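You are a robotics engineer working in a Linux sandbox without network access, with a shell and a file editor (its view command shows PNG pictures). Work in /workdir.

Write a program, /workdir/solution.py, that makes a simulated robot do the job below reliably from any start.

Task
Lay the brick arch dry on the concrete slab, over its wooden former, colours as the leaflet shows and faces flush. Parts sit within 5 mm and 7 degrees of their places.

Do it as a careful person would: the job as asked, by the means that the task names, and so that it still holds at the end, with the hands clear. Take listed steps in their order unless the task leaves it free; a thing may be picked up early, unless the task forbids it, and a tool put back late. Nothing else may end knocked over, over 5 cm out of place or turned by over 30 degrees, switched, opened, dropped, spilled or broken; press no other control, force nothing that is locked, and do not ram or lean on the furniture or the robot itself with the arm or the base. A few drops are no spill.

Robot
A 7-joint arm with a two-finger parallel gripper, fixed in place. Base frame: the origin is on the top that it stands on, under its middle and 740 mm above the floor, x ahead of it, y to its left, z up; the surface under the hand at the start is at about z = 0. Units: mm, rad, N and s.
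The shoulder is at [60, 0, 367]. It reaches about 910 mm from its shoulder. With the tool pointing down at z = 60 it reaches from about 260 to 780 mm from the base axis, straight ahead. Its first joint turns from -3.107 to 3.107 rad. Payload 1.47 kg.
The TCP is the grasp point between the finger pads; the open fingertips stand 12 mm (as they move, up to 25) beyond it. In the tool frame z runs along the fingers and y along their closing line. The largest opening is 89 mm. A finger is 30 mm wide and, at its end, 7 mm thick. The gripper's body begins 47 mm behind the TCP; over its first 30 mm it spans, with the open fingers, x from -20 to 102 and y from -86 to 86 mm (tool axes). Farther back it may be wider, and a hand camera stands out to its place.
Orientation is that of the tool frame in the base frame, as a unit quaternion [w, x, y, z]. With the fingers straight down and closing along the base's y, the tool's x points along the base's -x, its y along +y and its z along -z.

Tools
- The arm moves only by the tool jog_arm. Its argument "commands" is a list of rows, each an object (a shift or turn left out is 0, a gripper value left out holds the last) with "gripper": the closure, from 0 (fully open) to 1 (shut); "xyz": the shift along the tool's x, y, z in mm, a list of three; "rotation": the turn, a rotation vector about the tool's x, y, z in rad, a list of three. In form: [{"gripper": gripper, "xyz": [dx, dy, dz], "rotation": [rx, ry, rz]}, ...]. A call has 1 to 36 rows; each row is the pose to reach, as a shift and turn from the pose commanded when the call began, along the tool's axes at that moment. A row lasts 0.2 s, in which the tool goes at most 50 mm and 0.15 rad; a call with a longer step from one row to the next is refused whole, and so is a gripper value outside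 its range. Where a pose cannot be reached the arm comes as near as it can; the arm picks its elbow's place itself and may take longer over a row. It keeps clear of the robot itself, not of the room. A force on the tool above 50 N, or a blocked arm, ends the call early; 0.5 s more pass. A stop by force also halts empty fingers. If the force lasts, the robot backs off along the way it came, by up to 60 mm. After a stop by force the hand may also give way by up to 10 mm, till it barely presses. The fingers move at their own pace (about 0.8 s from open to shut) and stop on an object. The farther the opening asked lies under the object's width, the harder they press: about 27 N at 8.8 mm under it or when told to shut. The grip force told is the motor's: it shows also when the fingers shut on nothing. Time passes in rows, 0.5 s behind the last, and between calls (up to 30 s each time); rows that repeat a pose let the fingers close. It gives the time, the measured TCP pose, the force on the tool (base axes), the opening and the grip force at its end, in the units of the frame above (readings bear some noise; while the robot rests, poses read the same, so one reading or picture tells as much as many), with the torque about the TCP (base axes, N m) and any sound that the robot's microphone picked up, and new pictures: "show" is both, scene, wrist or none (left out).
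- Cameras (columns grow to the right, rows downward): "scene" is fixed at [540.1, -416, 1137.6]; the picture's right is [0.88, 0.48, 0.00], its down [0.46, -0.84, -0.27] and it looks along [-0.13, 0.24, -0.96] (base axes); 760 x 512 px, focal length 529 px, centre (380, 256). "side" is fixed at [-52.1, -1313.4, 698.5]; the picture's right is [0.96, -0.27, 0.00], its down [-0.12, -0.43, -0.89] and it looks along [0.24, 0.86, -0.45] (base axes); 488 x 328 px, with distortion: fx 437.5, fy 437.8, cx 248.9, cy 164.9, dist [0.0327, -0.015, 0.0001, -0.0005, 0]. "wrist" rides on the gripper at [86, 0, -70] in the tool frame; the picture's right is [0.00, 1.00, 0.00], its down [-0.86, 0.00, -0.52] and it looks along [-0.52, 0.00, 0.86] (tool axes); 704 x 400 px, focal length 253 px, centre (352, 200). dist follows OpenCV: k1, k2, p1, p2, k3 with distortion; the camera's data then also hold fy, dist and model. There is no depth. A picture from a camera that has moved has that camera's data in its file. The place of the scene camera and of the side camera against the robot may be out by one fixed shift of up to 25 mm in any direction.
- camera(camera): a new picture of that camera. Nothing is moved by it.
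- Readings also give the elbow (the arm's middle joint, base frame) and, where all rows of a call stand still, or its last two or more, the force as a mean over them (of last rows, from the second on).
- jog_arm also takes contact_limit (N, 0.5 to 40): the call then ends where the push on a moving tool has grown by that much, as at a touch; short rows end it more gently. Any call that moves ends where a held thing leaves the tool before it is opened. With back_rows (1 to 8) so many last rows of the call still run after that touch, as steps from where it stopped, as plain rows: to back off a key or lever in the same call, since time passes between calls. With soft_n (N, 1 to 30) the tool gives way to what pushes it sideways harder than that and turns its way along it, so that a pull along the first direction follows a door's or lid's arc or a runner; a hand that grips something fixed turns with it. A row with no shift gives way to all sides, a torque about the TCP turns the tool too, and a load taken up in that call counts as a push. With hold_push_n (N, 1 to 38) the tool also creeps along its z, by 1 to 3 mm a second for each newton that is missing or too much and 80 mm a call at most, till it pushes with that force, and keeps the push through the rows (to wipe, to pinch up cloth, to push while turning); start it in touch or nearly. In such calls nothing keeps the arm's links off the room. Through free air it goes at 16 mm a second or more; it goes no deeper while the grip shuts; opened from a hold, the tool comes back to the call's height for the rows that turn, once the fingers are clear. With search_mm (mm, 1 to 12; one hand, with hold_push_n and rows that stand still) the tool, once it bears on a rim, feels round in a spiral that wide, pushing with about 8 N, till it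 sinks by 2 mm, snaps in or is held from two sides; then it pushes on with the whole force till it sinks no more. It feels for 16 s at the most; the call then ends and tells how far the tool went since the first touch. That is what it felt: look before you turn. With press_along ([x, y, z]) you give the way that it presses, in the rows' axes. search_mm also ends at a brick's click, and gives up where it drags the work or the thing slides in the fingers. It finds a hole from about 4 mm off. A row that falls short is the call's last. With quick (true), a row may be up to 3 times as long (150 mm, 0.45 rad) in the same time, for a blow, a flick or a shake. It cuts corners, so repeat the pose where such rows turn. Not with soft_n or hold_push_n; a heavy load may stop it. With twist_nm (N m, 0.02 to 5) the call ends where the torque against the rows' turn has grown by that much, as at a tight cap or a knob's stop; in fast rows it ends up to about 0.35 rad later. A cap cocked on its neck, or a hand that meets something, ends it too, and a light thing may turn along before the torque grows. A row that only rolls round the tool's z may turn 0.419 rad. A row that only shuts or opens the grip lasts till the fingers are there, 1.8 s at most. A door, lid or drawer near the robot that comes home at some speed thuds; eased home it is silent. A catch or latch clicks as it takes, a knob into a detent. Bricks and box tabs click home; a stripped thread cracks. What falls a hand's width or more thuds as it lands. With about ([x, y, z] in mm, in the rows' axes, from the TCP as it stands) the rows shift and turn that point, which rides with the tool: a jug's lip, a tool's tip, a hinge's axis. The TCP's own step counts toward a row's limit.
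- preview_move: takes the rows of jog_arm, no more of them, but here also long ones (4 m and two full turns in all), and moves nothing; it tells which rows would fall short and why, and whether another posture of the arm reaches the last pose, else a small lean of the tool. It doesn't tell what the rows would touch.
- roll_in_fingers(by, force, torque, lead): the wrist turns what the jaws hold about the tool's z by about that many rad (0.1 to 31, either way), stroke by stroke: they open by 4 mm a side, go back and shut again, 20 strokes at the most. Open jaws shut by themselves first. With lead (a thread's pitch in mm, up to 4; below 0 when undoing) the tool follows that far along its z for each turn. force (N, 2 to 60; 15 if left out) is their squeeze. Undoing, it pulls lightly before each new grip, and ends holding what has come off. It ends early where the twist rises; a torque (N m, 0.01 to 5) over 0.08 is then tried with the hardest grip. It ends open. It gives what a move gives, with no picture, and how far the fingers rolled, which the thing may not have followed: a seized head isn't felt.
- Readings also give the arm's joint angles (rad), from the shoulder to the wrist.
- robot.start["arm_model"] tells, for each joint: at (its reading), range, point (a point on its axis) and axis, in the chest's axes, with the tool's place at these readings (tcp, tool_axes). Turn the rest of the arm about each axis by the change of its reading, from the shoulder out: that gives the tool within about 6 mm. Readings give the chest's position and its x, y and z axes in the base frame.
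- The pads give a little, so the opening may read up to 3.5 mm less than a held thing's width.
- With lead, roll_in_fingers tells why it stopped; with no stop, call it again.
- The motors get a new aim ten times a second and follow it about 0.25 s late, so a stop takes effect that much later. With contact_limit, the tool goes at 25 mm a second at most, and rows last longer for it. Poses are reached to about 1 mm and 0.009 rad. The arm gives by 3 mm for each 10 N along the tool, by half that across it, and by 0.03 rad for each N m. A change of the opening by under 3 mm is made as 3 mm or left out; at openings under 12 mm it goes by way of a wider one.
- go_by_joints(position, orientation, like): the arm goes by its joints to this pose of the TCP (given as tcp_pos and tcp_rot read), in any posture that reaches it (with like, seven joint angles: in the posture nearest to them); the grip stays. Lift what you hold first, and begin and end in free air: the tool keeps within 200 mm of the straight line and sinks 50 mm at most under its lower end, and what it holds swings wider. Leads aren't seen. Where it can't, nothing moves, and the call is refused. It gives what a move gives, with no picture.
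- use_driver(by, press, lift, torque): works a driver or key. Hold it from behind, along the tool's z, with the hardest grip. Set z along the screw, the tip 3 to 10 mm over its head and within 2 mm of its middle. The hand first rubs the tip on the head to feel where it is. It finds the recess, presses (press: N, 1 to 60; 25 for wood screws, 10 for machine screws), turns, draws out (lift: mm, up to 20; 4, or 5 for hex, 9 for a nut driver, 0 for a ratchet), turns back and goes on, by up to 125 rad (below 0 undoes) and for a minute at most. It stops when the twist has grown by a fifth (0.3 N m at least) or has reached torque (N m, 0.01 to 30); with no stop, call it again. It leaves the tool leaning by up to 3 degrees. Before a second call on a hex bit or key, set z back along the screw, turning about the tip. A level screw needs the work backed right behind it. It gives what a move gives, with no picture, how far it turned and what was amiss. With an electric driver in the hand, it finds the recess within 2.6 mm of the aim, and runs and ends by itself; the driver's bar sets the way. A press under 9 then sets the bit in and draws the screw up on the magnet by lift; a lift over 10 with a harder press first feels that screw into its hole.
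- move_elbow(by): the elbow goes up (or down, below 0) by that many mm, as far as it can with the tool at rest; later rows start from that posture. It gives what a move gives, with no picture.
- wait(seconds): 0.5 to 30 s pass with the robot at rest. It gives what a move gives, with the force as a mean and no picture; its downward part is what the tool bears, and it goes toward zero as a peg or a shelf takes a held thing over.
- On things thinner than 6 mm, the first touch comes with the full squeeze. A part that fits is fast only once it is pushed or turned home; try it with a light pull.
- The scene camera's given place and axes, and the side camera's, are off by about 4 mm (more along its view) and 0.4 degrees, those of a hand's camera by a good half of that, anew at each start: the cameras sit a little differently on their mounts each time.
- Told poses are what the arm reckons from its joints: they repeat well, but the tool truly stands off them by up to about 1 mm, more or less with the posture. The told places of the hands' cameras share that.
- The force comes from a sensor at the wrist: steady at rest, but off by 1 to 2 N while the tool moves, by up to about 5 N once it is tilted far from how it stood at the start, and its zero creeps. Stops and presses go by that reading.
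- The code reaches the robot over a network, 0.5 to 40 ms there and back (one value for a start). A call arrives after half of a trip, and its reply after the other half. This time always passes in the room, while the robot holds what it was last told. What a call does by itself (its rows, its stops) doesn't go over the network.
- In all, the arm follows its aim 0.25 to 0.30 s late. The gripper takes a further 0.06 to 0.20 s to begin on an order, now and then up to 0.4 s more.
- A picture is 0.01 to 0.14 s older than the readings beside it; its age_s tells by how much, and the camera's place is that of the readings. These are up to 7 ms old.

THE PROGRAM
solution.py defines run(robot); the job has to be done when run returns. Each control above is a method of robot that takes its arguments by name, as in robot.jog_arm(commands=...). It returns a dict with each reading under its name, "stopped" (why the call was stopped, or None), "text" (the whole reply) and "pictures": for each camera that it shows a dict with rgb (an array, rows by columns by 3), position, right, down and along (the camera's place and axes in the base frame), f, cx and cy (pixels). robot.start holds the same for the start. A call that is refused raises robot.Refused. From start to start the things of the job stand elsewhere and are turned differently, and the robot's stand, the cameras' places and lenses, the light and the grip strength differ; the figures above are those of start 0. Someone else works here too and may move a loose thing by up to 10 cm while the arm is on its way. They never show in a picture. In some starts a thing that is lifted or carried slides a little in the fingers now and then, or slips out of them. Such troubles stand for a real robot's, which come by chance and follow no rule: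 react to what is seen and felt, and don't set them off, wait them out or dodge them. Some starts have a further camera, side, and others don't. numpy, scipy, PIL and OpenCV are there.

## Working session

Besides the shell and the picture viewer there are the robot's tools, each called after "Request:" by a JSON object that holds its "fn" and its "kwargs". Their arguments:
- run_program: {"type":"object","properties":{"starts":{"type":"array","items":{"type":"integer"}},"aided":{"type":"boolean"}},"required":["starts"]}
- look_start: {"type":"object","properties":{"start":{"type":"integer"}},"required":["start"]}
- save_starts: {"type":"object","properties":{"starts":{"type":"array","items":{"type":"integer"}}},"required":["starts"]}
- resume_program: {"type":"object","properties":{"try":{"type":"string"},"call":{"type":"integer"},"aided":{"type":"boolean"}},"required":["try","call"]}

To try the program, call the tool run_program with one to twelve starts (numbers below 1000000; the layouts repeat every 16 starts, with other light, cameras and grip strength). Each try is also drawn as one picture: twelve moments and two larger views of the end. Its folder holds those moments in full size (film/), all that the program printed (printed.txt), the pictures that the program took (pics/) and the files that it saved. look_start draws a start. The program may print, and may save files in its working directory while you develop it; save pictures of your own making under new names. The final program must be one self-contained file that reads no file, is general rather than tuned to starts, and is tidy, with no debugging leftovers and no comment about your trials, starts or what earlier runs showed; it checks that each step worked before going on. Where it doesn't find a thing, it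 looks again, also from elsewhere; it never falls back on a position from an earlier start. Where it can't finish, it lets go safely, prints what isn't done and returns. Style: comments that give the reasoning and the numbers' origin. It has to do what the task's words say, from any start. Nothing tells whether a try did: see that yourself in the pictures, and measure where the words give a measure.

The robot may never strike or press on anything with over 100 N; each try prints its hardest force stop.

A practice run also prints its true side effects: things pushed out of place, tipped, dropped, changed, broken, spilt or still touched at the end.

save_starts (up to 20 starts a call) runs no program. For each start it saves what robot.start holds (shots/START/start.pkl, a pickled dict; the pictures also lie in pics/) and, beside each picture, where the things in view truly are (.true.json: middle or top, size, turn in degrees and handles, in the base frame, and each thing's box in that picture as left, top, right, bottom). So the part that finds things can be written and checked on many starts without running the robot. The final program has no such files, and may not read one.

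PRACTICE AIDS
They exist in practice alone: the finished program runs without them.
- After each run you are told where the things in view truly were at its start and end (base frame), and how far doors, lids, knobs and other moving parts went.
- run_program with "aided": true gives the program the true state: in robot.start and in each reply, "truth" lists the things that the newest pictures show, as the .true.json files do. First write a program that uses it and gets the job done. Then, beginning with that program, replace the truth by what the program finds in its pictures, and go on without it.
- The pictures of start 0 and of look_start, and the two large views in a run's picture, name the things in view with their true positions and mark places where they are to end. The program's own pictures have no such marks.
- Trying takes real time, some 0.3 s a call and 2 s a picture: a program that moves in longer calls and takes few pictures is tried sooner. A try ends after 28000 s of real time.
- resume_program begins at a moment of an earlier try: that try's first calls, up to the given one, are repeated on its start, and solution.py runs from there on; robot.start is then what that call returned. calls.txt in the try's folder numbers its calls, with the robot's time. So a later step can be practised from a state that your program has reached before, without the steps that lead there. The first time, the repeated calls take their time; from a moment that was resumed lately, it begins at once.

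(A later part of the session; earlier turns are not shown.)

View /workdir/v/sc0.png

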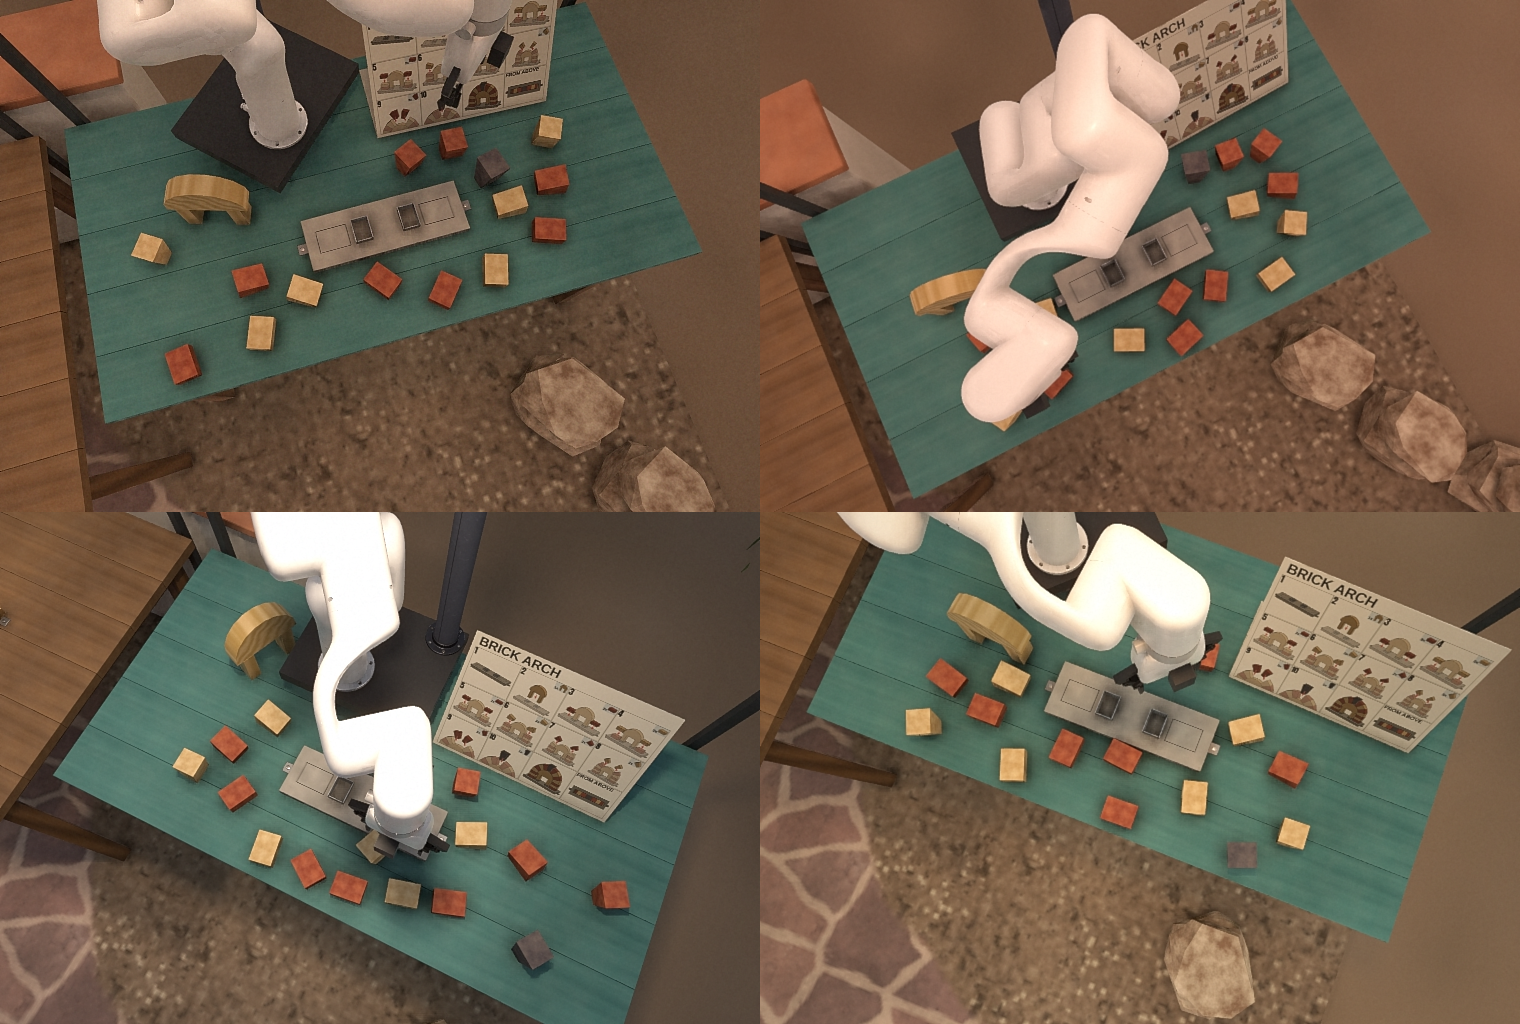

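View /workdir/v/wr0.png

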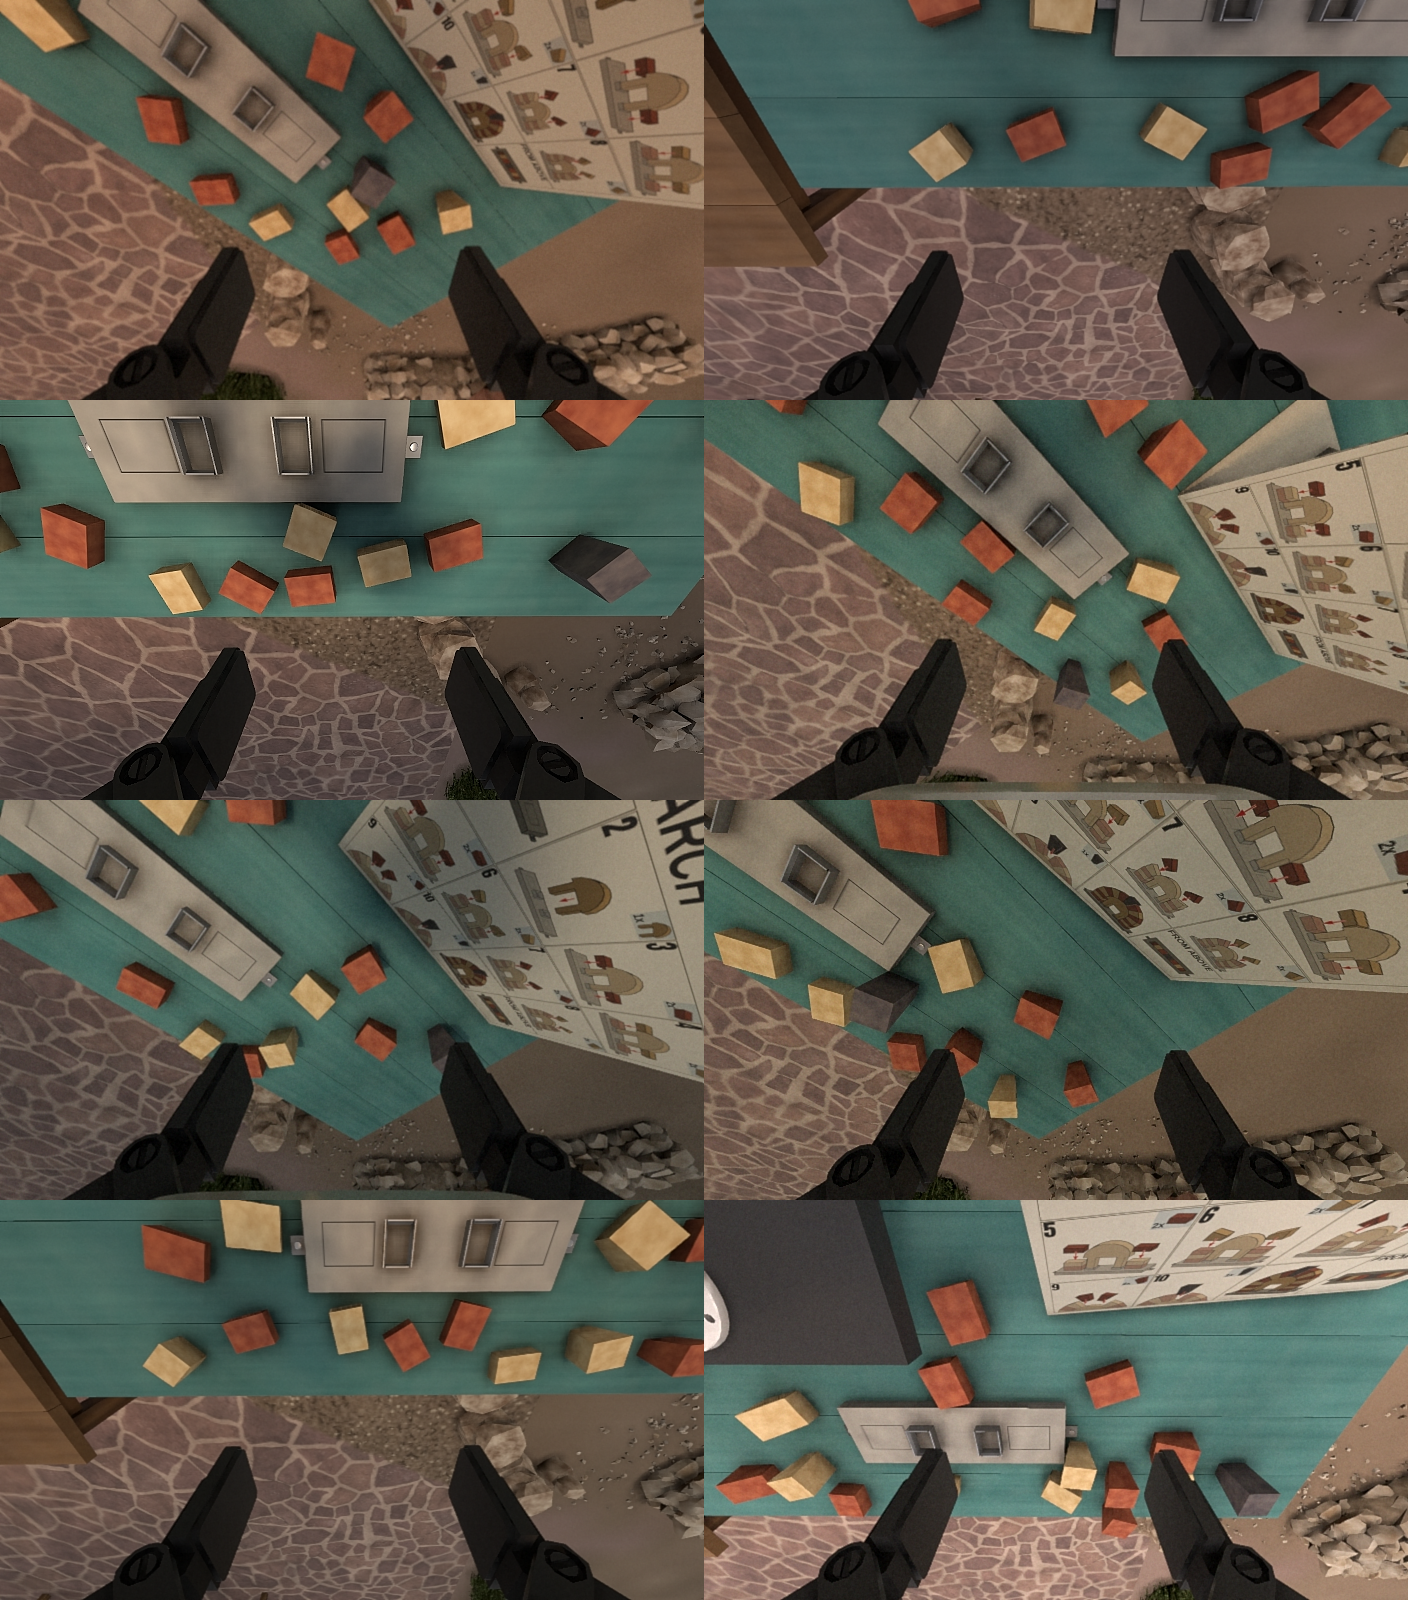

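View /workdir/v/sc1.png

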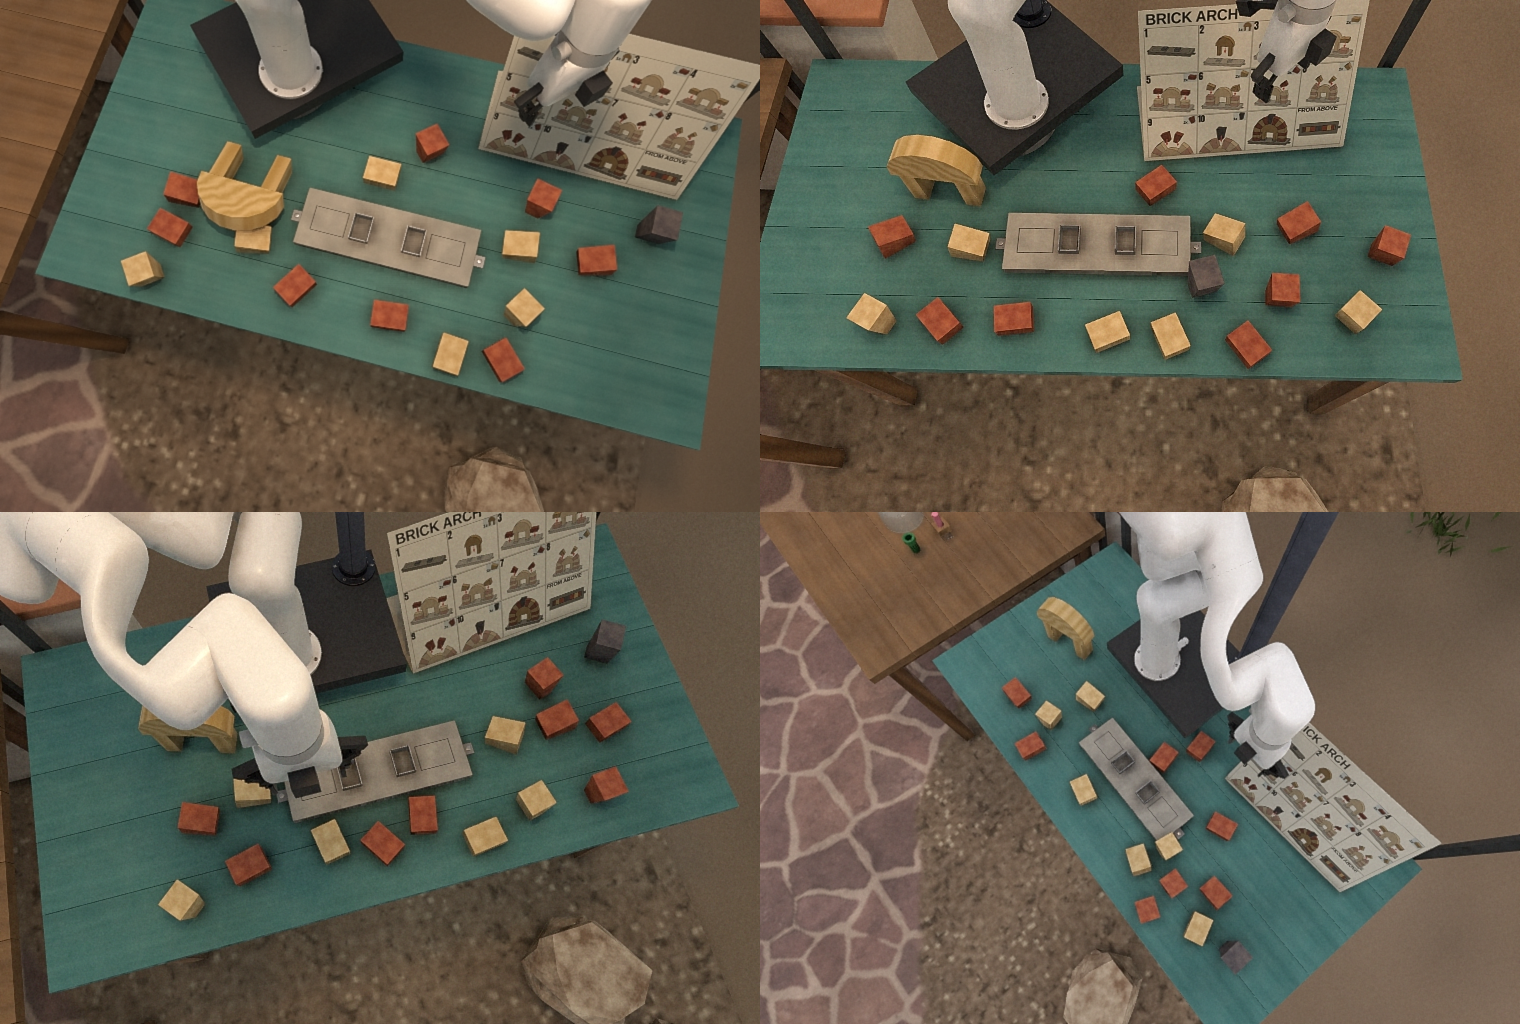

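View /workdir/v/sc2.png

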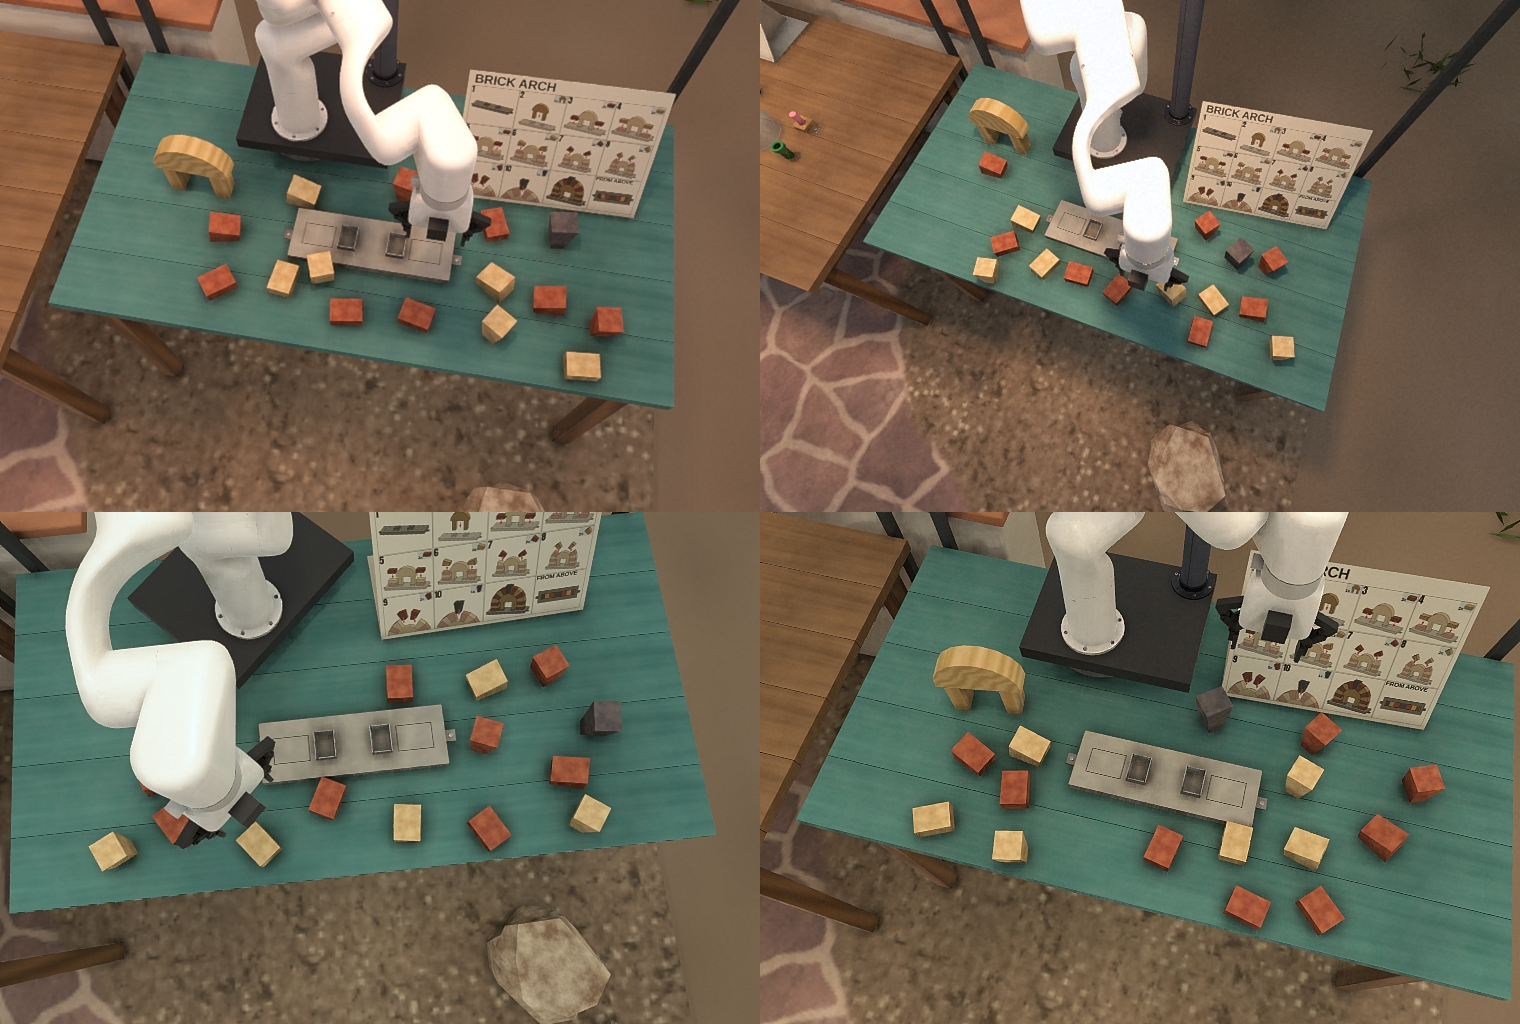

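View /workdir/v/sc3.png

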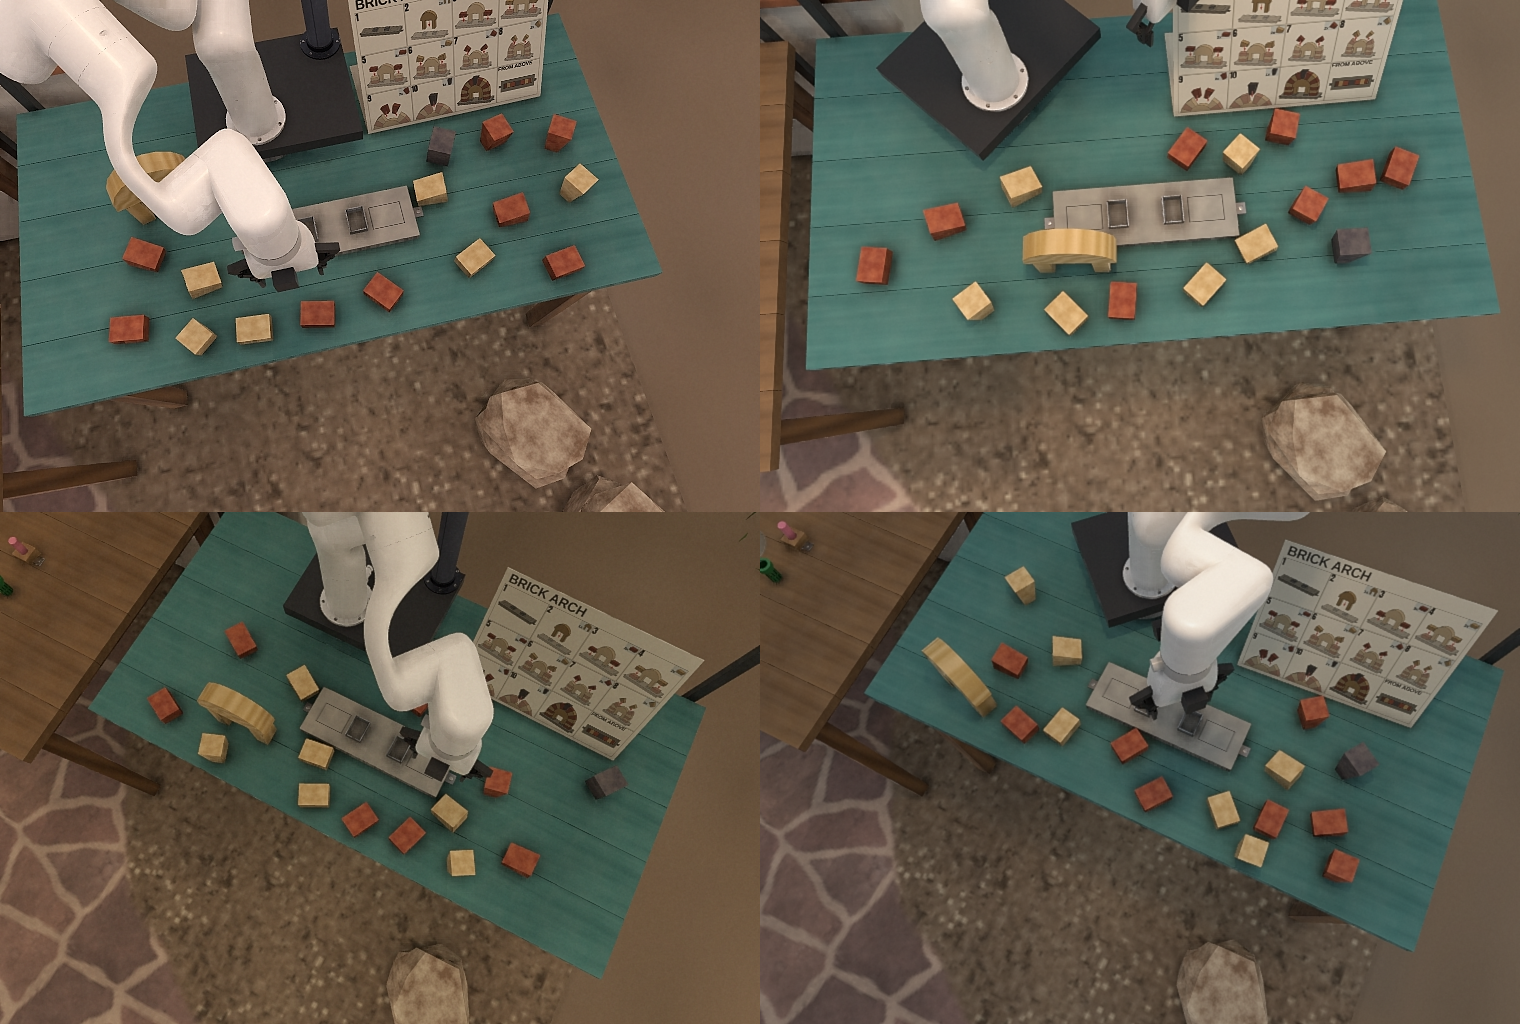

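```bash
cd /workdir; python3 -c "
import json,glob,pickle
import numpy as np
for i in range(16):
    seen={}
    for f in glob.glob(f'shots/{i}/pics/*.true.json'):
        for t in json.load(open(f))['things']:
            seen[(t['name'],tuple(t['centre']))]=t
    d=pickle.load(open(f'shots/{i}/start.pkl','rb'))
    print('START',i,d['tcp_pos'],d['tcp_rot'],list(d['pictures']), len(seen), 'scene',d['pictures']['scene']['position'],d['pictures']['scene']['f'],d['pictures']['wrist']['f'], 'dist' in d['pictures']['scene'], 'dist' in d['pictures']['wrist'])
    if i<4:
      for k,t in sorted(seen.items()):
        print('  ',t['name'],t['centre'],t['size'],t['yaw'],t['tilt'],round(np.hypot(*t['centre'][:2])))
    else:
        print('   ',sorted(set((t['name'],tuple(t['size']),t['tilt']) for t in seen.values())))
        r=[np.hypot(*t['centre'][:2]) for t in seen.values()]
        print('   r',round(min(r)),round(max(r)))
"
```

```text
START 0 [406.3, 119.0, 364.6] [0.0, 0.0, 1.0, 0.0] ['scene', 'wrist', 'side'] 16 scene [ 540.1 -416.  1137.6] 528.6 252.9 False False
   beige straight brick [252.0, -405.0, 15.0] [68.0, 50.0, 30.0] -64.0 0 477
   beige straight brick [625.0, -41.0, 15.0] [68.0, 50.0, 30.0] 117.0 0 626
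   beige wedge brick [-45.0, -370.0, 33.0] [53.0, 50.0, 66.0] -78.0 0 373
   beige wedge brick [286.0, -284.0, 20.0] [53.0, 50.0, 66.0] 14.0 80 403
   beige wedge brick [585.0, 115.0, 20.0] [53.0, 50.0, 66.0] 42.0 80 596
   beige wedge brick [586.0, 306.0, 33.0] [53.0, 50.0, 66.0] 108.0 0 661
   grey keystone [512.0, 153.0, 42.0] [59.0, 50.0, 84.0] 148.0 0 534
   red straight brick [145.0, -539.0, 15.0] [68.0, 50.0, 30.0] 143.0 0 558
   red straight brick [421.0, -181.0, 15.0] [68.0, 50.0, 30.0] 173.0 0 458
   red straight brick [549.0, -134.0, 15.0] [68.0, 50.0, 30.0] -86.0 0 565
   red straight brick [689.0, 100.0, 15.0] [68.0, 50.0, 30.0] 25.0 0 696
   red wedge brick [171.0, -319.0, 20.0] [53.0, 50.0, 66.0] 50.0 80 362
   red wedge brick [339.0, 93.0, 33.0] [53.0, 50.0, 66.0] 160.0 0 352
   red wedge brick [408.0, 173.0, 33.0] [53.0, 50.0, 66.0] -48.0 0 443
   red wedge brick [644.0, 210.0, 20.0] [53.0, 50.0, 66.0] 34.0 80 677
   wooden former [22.0, -223.0, 87.0] [169.0, 44.0, 175.0] 28.0 0 224
START 1 [441.5, -139.1, 303.7] [0.0, 0.0, 1.0, 0.0] ['scene', 'wrist', 'side'] 16 scene [ 469.5   59.  1210.3] 516.5 252.9 False False
   beige straight brick [458.0, 23.0, 15.0] [68.0, 50.0, 30.0] 64.0 0 459
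   beige straight brick [477.0, 393.0, 15.0] [68.0, 50.0, 30.0] -82.0 0 618
   beige wedge brick [299.0, 403.0, 20.0] [53.0, 50.0, 66.0] 73.0 80 502
   beige wedge brick [315.0, -133.0, 20.0] [53.0, 50.0, 66.0] 85.0 80 342
   beige wedge brick [393.0, 477.0, 33.0] [53.0, 50.0, 66.0] 148.0 0 618
   beige wedge brick [476.0, -291.0, 33.0] [53.0, 50.0, 66.0] -60.0 0 558
   grey keystone [170.0, 337.0, 42.0] [59.0, 50.0, 84.0] 73.0 0 377
   red straight brick [419.0, 160.0, 15.0] [68.0, 50.0, 30.0] -62.0 0 449
   red straight brick [438.0, 256.0, 15.0] [68.0, 50.0, 30.0] -33.0 0 507
   red straight brick [462.0, -167.0, 15.0] [68.0, 50.0, 30.0] -68.0 0 491
   red straight brick [510.0, 138.0, 15.0] [68.0, 50.0, 30.0] -74.0 0 528
   red wedge brick [177.0, 424.0, 33.0] [53.0, 50.0, 66.0] 84.0 0 459
   red wedge brick [197.0, 511.0, 33.0] [53.0, 50.0, 66.0] 25.0 0 548
   red wedge brick [297.0, 510.0, 20.0] [53.0, 50.0, 66.0] 57.0 80 590
   red wedge brick [302.0, -262.0, 20.0] [53.0, 50.0, 66.0] 106.0 80 400
   wooden former [197.0, -271.0, 87.0] [169.0, 44.0, 175.0] 84.0 0 335
START 2 [391.4, 275.7, 287.9] [0.0, 0.001, 1.0, 0.0] ['scene', 'wrist', 'side'] 16 scene [ 579.4  322.  1228.4] 559.3 252.9 False False
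   beige straight brick [449.0, 325.0, 15.0] [68.0, 50.0, 30.0] 105.0 0 554
   beige straight brick [491.0, 18.0, 15.0] [68.0, 50.0, 30.0] 9.0 0 491
   beige wedge brick [220.0, -115.0, 20.0] [53.0, 50.0, 66.0] 79.0 80 248
   beige wedge brick [272.0, 406.0, 20.0] [53.0, 50.0, 66.0] 110.0 80 489
   beige wedge brick [392.0, 228.0, 33.0] [53.0, 50.0, 66.0] -23.0 0 453
   beige wedge brick [402.0, -215.0, 33.0] [53.0, 50.0, 66.0] 90.0 0 456
   grey keystone [440.0, 601.0, 42.0] [59.0, 50.0, 84.0] 54.0 0 745
   red straight brick [410.0, -100.0, 15.0] [68.0, 50.0, 30.0] 153.0 0 422
   red straight brick [423.0, 420.0, 15.0] [68.0, 50.0, 30.0] 108.0 0 596
   red straight brick [487.0, 217.0, 15.0] [68.0, 50.0, 30.0] -83.0 0 533
   red straight brick [490.0, 121.0, 15.0] [68.0, 50.0, 30.0] -125.0 0 505
   red wedge brick [177.0, 350.0, 33.0] [53.0, 50.0, 66.0] -165.0 0 392
   red wedge brick [268.0, 714.0, 33.0] [53.0, 50.0, 66.0] -152.0 0 763
   red wedge brick [269.0, 534.0, 20.0] [53.0, 50.0, 66.0] 58.0 80 598
   red wedge brick [320.0, -173.0, 20.0] [53.0, 50.0, 66.0] 76.0 80 364
   wooden former [75.0, -212.0, 87.0] [169.0, 44.0, 175.0] -24.0 0 225
START 3 [458.9, 57.8, 330.8] [-0.001, 0.0, 1.0, 0.0] ['scene', 'wrist', 'side'] 16 scene [ 678.7  -89.3 1183.7] 548.5 252.9 False False
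   beige straight brick [433.0, -270.0, 15.0] [68.0, 50.0, 30.0] 156.0 0 510
   beige straight brick [650.0, 54.0, 15.0] [68.0, 50.0, 30.0] 151.0 0 652
   beige wedge brick [258.0, -204.0, 20.0] [53.0, 50.0, 66.0] 43.0 80 329
   beige wedge brick [280.0, -409.0, 33.0] [53.0, 50.0, 66.0] -19.0 0 496
   beige wedge brick [564.0, 215.0, 20.0] [53.0, 50.0, 66.0] 78.0 80 604
   beige wedge brick [797.0, 203.0, 33.0] [53.0, 50.0, 66.0] 48.0 0 822
   grey keystone [793.0, 87.0, 42.0] [59.0, 50.0, 84.0] -114.0 0 798
   red straight brick [298.0, -279.0, 15.0] [68.0, 50.0, 30.0] -135.0 0 408
   red straight brick [445.0, -152.0, 15.0] [68.0, 50.0, 30.0] -48.0 0 470
   red straight brick [509.0, -49.0, 15.0] [68.0, 50.0, 30.0] -141.0 0 511
   red straight brick [615.0, -103.0, 15.0] [68.0, 50.0, 30.0] 47.0 0 624
   red wedge brick [201.0, -329.0, 20.0] [53.0, 50.0, 66.0] 30.0 80 386
   red wedge brick [330.0, 119.0, 33.0] [53.0, 50.0, 66.0] -55.0 0 351
   red wedge brick [384.0, 195.0, 33.0] [53.0, 50.0, 66.0] 142.0 0 431
   red wedge brick [674.0, 260.0, 20.0] [53.0, 50.0, 66.0] 37.0 80 722
   wooden former [163.0, -195.0, 87.0] [169.0, 44.0, 175.0] 40.0 0 254
START 4 [452.0, 284.1, 338.2] [0.0, 0.0, 1.0, 0.0] ['scene', 'wrist', 'side'] 16 scene [ 697.8 -151.5 1147.5] 578.5 252.9 False False
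    [('beige straight brick', (68.0, 50.0, 30.0), 0), ('beige wedge brick', (53.0, 50.0, 66.0), 0), ('beige wedge brick', (53.0, 50.0, 66.0), 80), ('grey keystone', (59.0, 50.0, 84.0), 0), ('red straight brick', (68.0, 50.0, 30.0), 0), ('red wedge brick', (53.0, 50.0, 66.0), 0), ('red wedge brick', (53.0, 50.0, 66.0), 80), ('wooden former', (169.0, 44.0, 175.0), 70)]
   r 289 839
START 5 [458.1, 274.3, 303.7] [0.0, 0.0, 1.0, 0.0] ['scene', 'wrist', 'side'] 16 scene [ 766.7 -345.2 1100.5] 601.9 252.9 False False
    [('beige straight brick', (68.0, 50.0, 30.0), 0), ('beige wedge brick', (53.0, 50.0, 66.0), 0), ('beige wedge brick', (53.0, 50.0, 66.0), 80), ('grey keystone', (59.0, 50.0, 84.0), 0), ('red straight brick', (68.0, 50.0, 30.0), 0), ('red wedge brick', (53.0, 50.0, 66.0), 0), ('red wedge brick', (53.0, 50.0, 66.0), 80), ('wooden former', (169.0, 44.0, 175.0), 0)]
   r 216 826
START 6 [391.6, -6.7, 356.9] [-0.001, 0.0, 1.0, 0.0] ['scene', 'wrist', 'side'] 16 scene [ 643.3   36.3 1128. ] 584.9 252.9 False False
    [('beige straight brick', (68.0, 50.0, 30.0), 0), ('beige wedge brick', (53.0, 50.0, 66.0), 0), ('beige wedge brick', (53.0, 50.0, 66.0), 80), ('grey keystone', (59.0, 50.0, 84.0), 0), ('red straight brick', (68.0, 50.0, 30.0), 0), ('red wedge brick', (53.0, 50.0, 66.0), 0), ('red wedge brick', (53.0, 50.0, 66.0), 80), ('wooden former', (169.0, 44.0, 175.0), 0)]
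   r 263 695
START 7 [116.7, 372.5, 283.0] [0.001, 0.0, 1.0, 0.0] ['scene', 'wrist', 'side'] 16 scene [ 475.6  422.9 1208.4] 438.3 252.9 False False
    [('beige straight brick', (68.0, 50.0, 30.0), 0), ('beige wedge brick', (53.0, 50.0, 66.0), 0), ('beige wedge brick', (53.0, 50.0, 66.0), 80), ('grey keystone', (59.0, 50.0, 84.0), 0), ('red straight brick', (68.0, 50.0, 30.0), 0), ('red wedge brick', (53.0, 50.0, 66.0), 0), ('red wedge brick', (53.0, 50.0, 66.0), 80), ('wooden former', (169.0, 44.0, 175.0), 0)]
   r 264 816
START 8 [406.1, 343.9, 328.4] [-0.001, 0.0, 1.0, 0.0] ['scene', 'wrist', 'side'] 16 scene [ 955.4  342.9 1440.4] 703.4 252.9 False False
    [('beige straight brick', (68.0, 50.0, 30.0), 0), ('beige wedge brick', (53.0, 50.0, 66.0), 0), ('beige wedge brick', (53.0, 50.0, 66.0), 80), ('grey keystone', (59.0, 50.0, 84.0), 0), ('red straight brick', (68.0, 50.0, 30.0), 0), ('red wedge brick', (53.0, 50.0, 66.0), 0), ('red wedge brick', (53.0, 50.0, 66.0), 80), ('wooden former', (169.0, 44.0, 175.0), 0)]
   r 209 852
START 9 [461.6, 268.3, 291.0] [0.001, -0.001, 1.0, 0.0] ['scene', 'wrist', 'side'] 16 scene [ 733.7  348.8 1156.7] 435.0 252.9 False False
    [('beige straight brick', (68.0, 50.0, 30.0), 0), ('beige wedge brick', (53.0, 50.0, 66.0), 0), ('beige wedge brick', (53.0, 50.0, 66.0), 80), ('grey keystone', (59.0, 50.0, 84.0), 0), ('red straight brick', (68.0, 50.0, 30.0), 0), ('red wedge brick', (53.0, 50.0, 66.0), 0), ('red wedge brick', (53.0, 50.0, 66.0), 80), ('wooden former', (169.0, 44.0, 175.0), 0)]
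   r 333 772
START 10 [361.1, -281.7, 350.9] [0.0, 0.0, 1.0, 0.0] ['scene', 'wrist', 'side'] 16 scene [ 597.3 -274.2 1166.1] 604.7 252.9 False False
    [('beige straight brick', (68.0, 50.0, 30.0), 0), ('beige wedge brick', (53.0, 50.0, 66.0), 0), ('beige wedge brick', (53.0, 50.0, 66.0), 80), ('grey keystone', (59.0, 50.0, 84.0), 0), ('red straight brick', (68.0, 50.0, 30.0), 0), ('red wedge brick', (53.0, 50.0, 66.0), 0), ('red wedge brick', (53.0, 50.0, 66.0), 80), ('wooden former', (169.0, 44.0, 175.0), 0)]
   r 238 800
START 11 [188.7, 324.4, 347.7] [0.0, -0.001, 1.0, 0.0] ['scene', 'wrist', 'side'] 16 scene [ 736.4  260.9 1116.3] 606.2 252.9 False False
    [('beige straight brick', (68.0, 50.0, 30.0), 0), ('beige wedge brick', (53.0, 50.0, 66.0), 0), ('beige wedge brick', (53.0, 50.0, 66.0), 80), ('grey keystone', (59.0, 50.0, 84.0), 0), ('red straight brick', (68.0, 50.0, 30.0), 0), ('red wedge brick', (53.0, 50.0, 66.0), 0), ('red wedge brick', (53.0, 50.0, 66.0), 80), ('wooden former', (169.0, 44.0, 175.0), 0)]
   r 288 723
START 12 [461.8, 30.4, 264.1] [0.001, -0.004, 1.0, 0.002] ['scene', 'wrist', 'side'] 16 scene [ 736.   111.9 1139.9] 549.2 252.9 False False
    [('beige straight brick', (68.0, 50.0, 30.0), 0), ('beige wedge brick', (53.0, 50.0, 66.0), 0), ('beige wedge brick', (53.0, 50.0, 66.0), 80), ('grey keystone', (59.0, 50.0, 84.0), 0), ('red straight brick', (68.0, 50.0, 30.0), 0), ('red wedge brick', (53.0, 50.0, 66.0), 0), ('red wedge brick', (53.0, 50.0, 66.0), 80), ('wooden former', (169.0, 44.0, 175.0), 0)]
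   r 284 754
START 13 [291.0, 217.8, 287.6] [0.0, -0.004, 1.0, -0.002] ['scene', 'wrist', 'side'] 16 scene [ 633.7 -248.5 1188. ] 607.9 252.9 False False
    [('beige straight brick', (68.0, 50.0, 30.0), 0), ('beige wedge brick', (53.0, 50.0, 66.0), 0), ('beige wedge brick', (53.0, 50.0, 66.0), 80), ('grey keystone', (59.0, 50.0, 84.0), 0), ('red straight brick', (68.0, 50.0, 30.0), 0), ('red wedge brick', (53.0, 50.0, 66.0), 0), ('red wedge brick', (53.0, 50.0, 66.0), 80), ('wooden former', (169.0, 44.0, 175.0), 0)]
   r 238 864
START 14 [352.4, 366.1, 263.6] [0.0, -0.001, 1.0, 0.0] ['scene', 'wrist', 'side'] 16 scene [ 624.  379. 1169.] 503.0 252.9 False False
    [('beige straight brick', (68.0, 50.0, 30.0), 0), ('beige wedge brick', (53.0, 50.0, 66.0), 0), ('beige wedge brick', (53.0, 50.0, 66.0), 80), ('grey keystone', (59.0, 50.0, 84.0), 0), ('red straight brick', (68.0, 50.0, 30.0), 0), ('red wedge brick', (53.0, 50.0, 66.0), 0), ('red wedge brick', (53.0, 50.0, 66.0), 80), ('wooden former', (169.0, 44.0, 175.0), 0)]
   r 264 739
START 15 [453.1, -95.2, 322.6] [0.0, -0.001, 1.0, 0.0] ['scene', 'wrist', 'side'] 16 scene [ 763.1 -282.7 1161.7] 534.7 252.9 False False
    [('beige straight brick', (68.0, 50.0, 30.0), 0), ('beige wedge brick', (53.0, 50.0, 66.0), 0), ('beige wedge brick', (53.0, 50.0, 66.0), 80), ('grey keystone', (59.0, 50.0, 84.0), 0), ('red straight brick', (68.0, 50.0, 30.0), 0), ('red wedge brick', (53.0, 50.0, 66.0), 0), ('red wedge brick', (53.0, 50.0, 66.0), 80), ('wooden former', (169.0, 44.0, 175.0), 0)]
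   r 272 817
```

Request:
{"fn": "look_start", "kwargs": {"start": 4}}

```text
t: 0.0
tcp_pos: [452.0, 284.1, 338.2]
tcp_rot: [0.0, 0.0, 1.0, 0.0]
force: [0.0, 0.0, 0.0]
torque: [0.0, 0.0, 0.0]
grip_width: 88.9
grip_force: 0.2
joint angles: [0.503, 0.042, 0.126, 1.96, -0.005, 1.14, -2.51]
elbow: [112.9, 36.9, 658.1]
chest position: [-0.1, 0.1, 366.9]
chest axes: [[1.0, 0.0004, 0.0], [-0.0004, 1.0, 0.0], [0.0, 0.0, 1.0]]
pictures: runs/002_start4/pics/000_scene.png, runs/002_start4/pics/000_wrist.png, runs/002_start4/pics/000_side.png
```

```bash
cd /workdir; cat > truth.py <<'E'
import json,glob
def truth(i):
    seen={}
    for f in glob.glob(f'/workdir/shots/{i}/pics/*.true.json'):
        for t in json.load(open(f))['things']:
            seen[(t['name'],tuple(t['centre']))]=t
    return [t for k,t in sorted(seen.items())]
E
python3 -c "
from truth import *
import numpy as np
for i in range(16):
    T=truth(i)
    print(i,'former',[(t['centre'],t['yaw'],t['tilt']) for t in T if 'former' in t['name']],'far:',[(t['name'][:9],t['tilt'],round(np.hypot(*t['centre'][:2])),round((t['yaw']-np.degrees(np.arctan2(t['centre'][1],t['centre'][0]))+90)%180-90)) for t in T if np.hypot(*t['centre'][:2])>740 or (np.hypot(*t['centre'][:2])<290 and 'former' not in t['name'])])
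for t in truth(4): print(t)
"
```

```text
0 former [([22.0, -223.0, 87.0], 28.0, 0)] far: []
1 former [([197.0, -271.0, 87.0], 84.0, 0)] far: []
2 former [([75.0, -212.0, 87.0], -24.0, 0)] far: [('beige wed', 80, 248, -73), ('grey keys', 0, 745, 0), ('red wedge', 0, 763, -41)]
3 former [([163.0, -195.0, 87.0], 40.0, 0)] far: [('beige wed', 0, 822, 34), ('grey keys', 0, 798, 60)]
4 former [([211.0, -198.0, 50.0], 43.0, 70)] far: [('grey keys', 0, 839, -81), ('red strai', 0, 761, -7), ('red wedge', 80, 765, 34)]
5 former [([67.0, -205.0, 87.0], 38.0, 0)] far: [('beige wed', 0, 820, 77), ('red wedge', 0, 826, -90)]
6 former [([151.0, -215.0, 87.0], 73.0, 0)] far: []
7 former [([194.0, -248.0, 87.0], -73.0, 0)] far: [('beige str', 0, 747, -30), ('beige wed', 80, 264, -61), ('grey keys', 0, 816, -59), ('red strai', 0, 272, -55)]
8 former [([216.0, -206.0, 87.0], -92.0, 0)] far: [('beige str', 0, 852, 42), ('beige wed', 80, 209, 75), ('red wedge', 0, 835, -52)]
9 former [([110.0, -314.0, 87.0], 90.0, 0)] far: [('beige wed', 0, 772, 53)]
10 former [([84.0, -223.0, 87.0], 38.0, 0)] far: [('beige wed', 0, 800, 2), ('grey keys', 0, 755, -73)]
11 former [([222.0, -183.0, 87.0], -81.0, 0)] far: []
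12 former [([163.0, -233.0, 87.0], -75.0, 0)] far: [('red strai', 0, 754, 49)]
13 former [([390.0, -156.0, 87.0], -139.0, 0)] far: [('beige wed', 80, 238, -83), ('grey keys', 0, 800, 30), ('red strai', 0, 864, 79), ('red wedge', 80, 779, 18)]
14 former [([411.0, -91.0, 87.0], -89.0, 0)] far: [('beige wed', 80, 264, 63)]
15 former [([150.0, -479.0, 87.0], 26.0, 0)] far: [('beige wed', 80, 272, -46), ('red wedge', 0, 817, 37)]
{'name': 'beige straight brick', 'centre': [312.0, 64.0, 15.0], 'size': [68.0, 50.0, 30.0], 'yaw': 45.0, 'tilt': 0, 'foot_top_z': [0.0, 30.0], 'box': [363, 156, 401, 191]}
{'name': 'beige straight brick', 'centre': [697.0, -11.0, 15.0], 'size': [68.0, 50.0, 30.0], 'yaw': 131.0, 'tilt': 0, 'foot_top_z': [0.0, 30.0], 'box': [432, 333, 468, 376]}
{'name': 'beige wedge brick', 'centre': [260.0, -446.0, 33.0], 'size': [53.0, 50.0, 66.0], 'yaw': 172.0, 'tilt': 0, 'foot_top_z': [0.0, 66.0], 'box': [121, 251, 164, 286]}
{'name': 'beige wedge brick', 'centre': [304.0, -231.0, 20.0], 'size': [53.0, 50.0, 66.0], 'yaw': 57.0, 'tilt': 80, 'foot_top_z': [-11.0, 52.0], 'box': [235, 226, 271, 254]}
{'name': 'beige wedge brick', 'centre': [587.0, 222.0, 20.0], 'size': [53.0, 50.0, 66.0], 'yaw': 50.0, 'tilt': 80, 'foot_top_z': [-11.0, 52.0], 'box': [502, 230, 540, 263]}
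{'name': 'beige wedge brick', 'centre': [695.0, 150.0, 33.0], 'size': [53.0, 50.0, 66.0], 'yaw': 12.0, 'tilt': 0, 'foot_top_z': [0.0, 66.0], 'box': [504, 288, 544, 326]}
{'name': 'grey keystone', 'centre': [696.0, 468.0, 42.0], 'size': [59.0, 50.0, 84.0], 'yaw': -47.0, 'tilt': 0, 'foot_top_z': [0.0, 84.0], 'box': [635, 205, 683, 244]}
{'name': 'red straight brick', 'centre': [196.0, -366.0, 15.0], 'size': [68.0, 50.0, 30.0], 'yaw': -148.0, 'tilt': 0, 'foot_top_z': [0.0, 30.0], 'box': [147, 208, 193, 247]}
{'name': 'red straight brick', 'centre': [430.0, -204.0, 15.0], 'size': [68.0, 50.0, 30.0], 'yaw': 103.0, 'tilt': 0, 'foot_top_z': [0.0, 30.0], 'box': [273, 264, 317, 307]}
{'name': 'red straight brick', 'centre': [575.0, -74.0, 15.0], 'size': [68.0, 50.0, 30.0], 'yaw': 51.0, 'tilt': 0, 'foot_top_z': [0.0, 30.0], 'box': [370, 300, 409, 332]}
{'name': 'red straight brick', 'centre': [758.0, 70.0, 15.0], 'size': [68.0, 50.0, 30.0], 'yaw': -2.0, 'tilt': 0, 'foot_top_z': [0.0, 30.0], 'box': [481, 338, 524, 382]}
{'name': 'red wedge brick', 'centre': [143.0, -305.0, 20.0], 'size': [53.0, 50.0, 66.0], 'yaw': 48.0, 'tilt': 80, 'foot_top_z': [-11.0, 52.0], 'box': [163, 172, 201, 208]}
{'name': 'red wedge brick', 'centre': [318.0, 177.0, 33.0], 'size': [53.0, 50.0, 66.0], 'yaw': 176.0, 'tilt': 0, 'foot_top_z': [0.0, 66.0], 'box': [416, 124, 449, 163]}
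{'name': 'red wedge brick', 'centre': [529.0, 306.0, 33.0], 'size': [53.0, 50.0, 66.0], 'yaw': -148.0, 'tilt': 0, 'foot_top_z': [0.0, 66.0], 'box': [525, 179, 562, 219]}
{'name': 'red wedge brick', 'centre': [688.0, 334.0, 20.0], 'size': [53.0, 50.0, 66.0], 'yaw': 60.0, 'tilt': 80, 'foot_top_z': [-11.0, 52.0], 'box': [576, 245, 617, 275]}
{'name': 'wooden former', 'centre': [211.0, -198.0, 50.0], 'size': [169.0, 44.0, 175.0], 'yaw': 43.0, 'tilt': 70, 'foot_top_z': [0.0, 101.0], 'box': [197, 142, 292, 230]}
```

View /workdir/runs/002_start4/pics/000_scene.png

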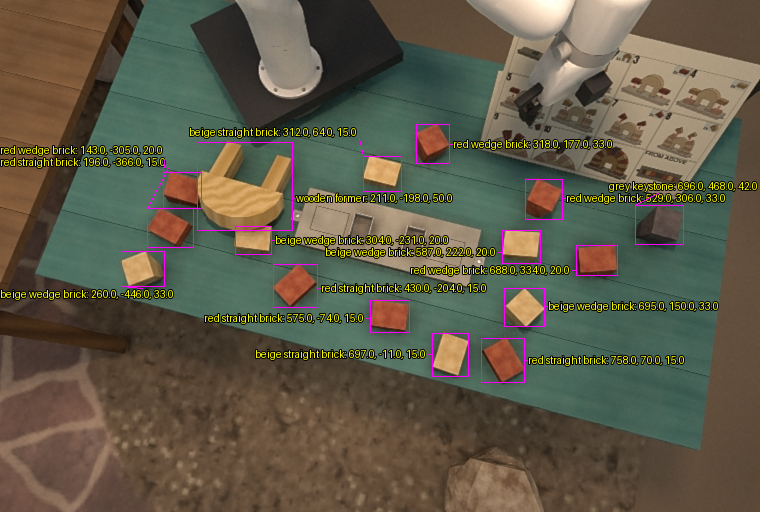

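```bash
cd /workdir; python3 -c "
import cv2,numpy as np
a=cv2.imread('shots/4/pics/000_side.png'); a=cv2.resize(a,None,fx=2.5,fy=2.5,interpolation=cv2.INTER_CUBIC); cv2.imwrite('v/a.png',a)
a=cv2.imread('shots/3/pics/000_scene.png')[30:250,460:760]; a=cv2.resize(a,None,fx=4,fy=4,interpolation=cv2.INTER_CUBIC); cv2.imwrite('v/b.png',a)
"
```

```text
(no output)
```

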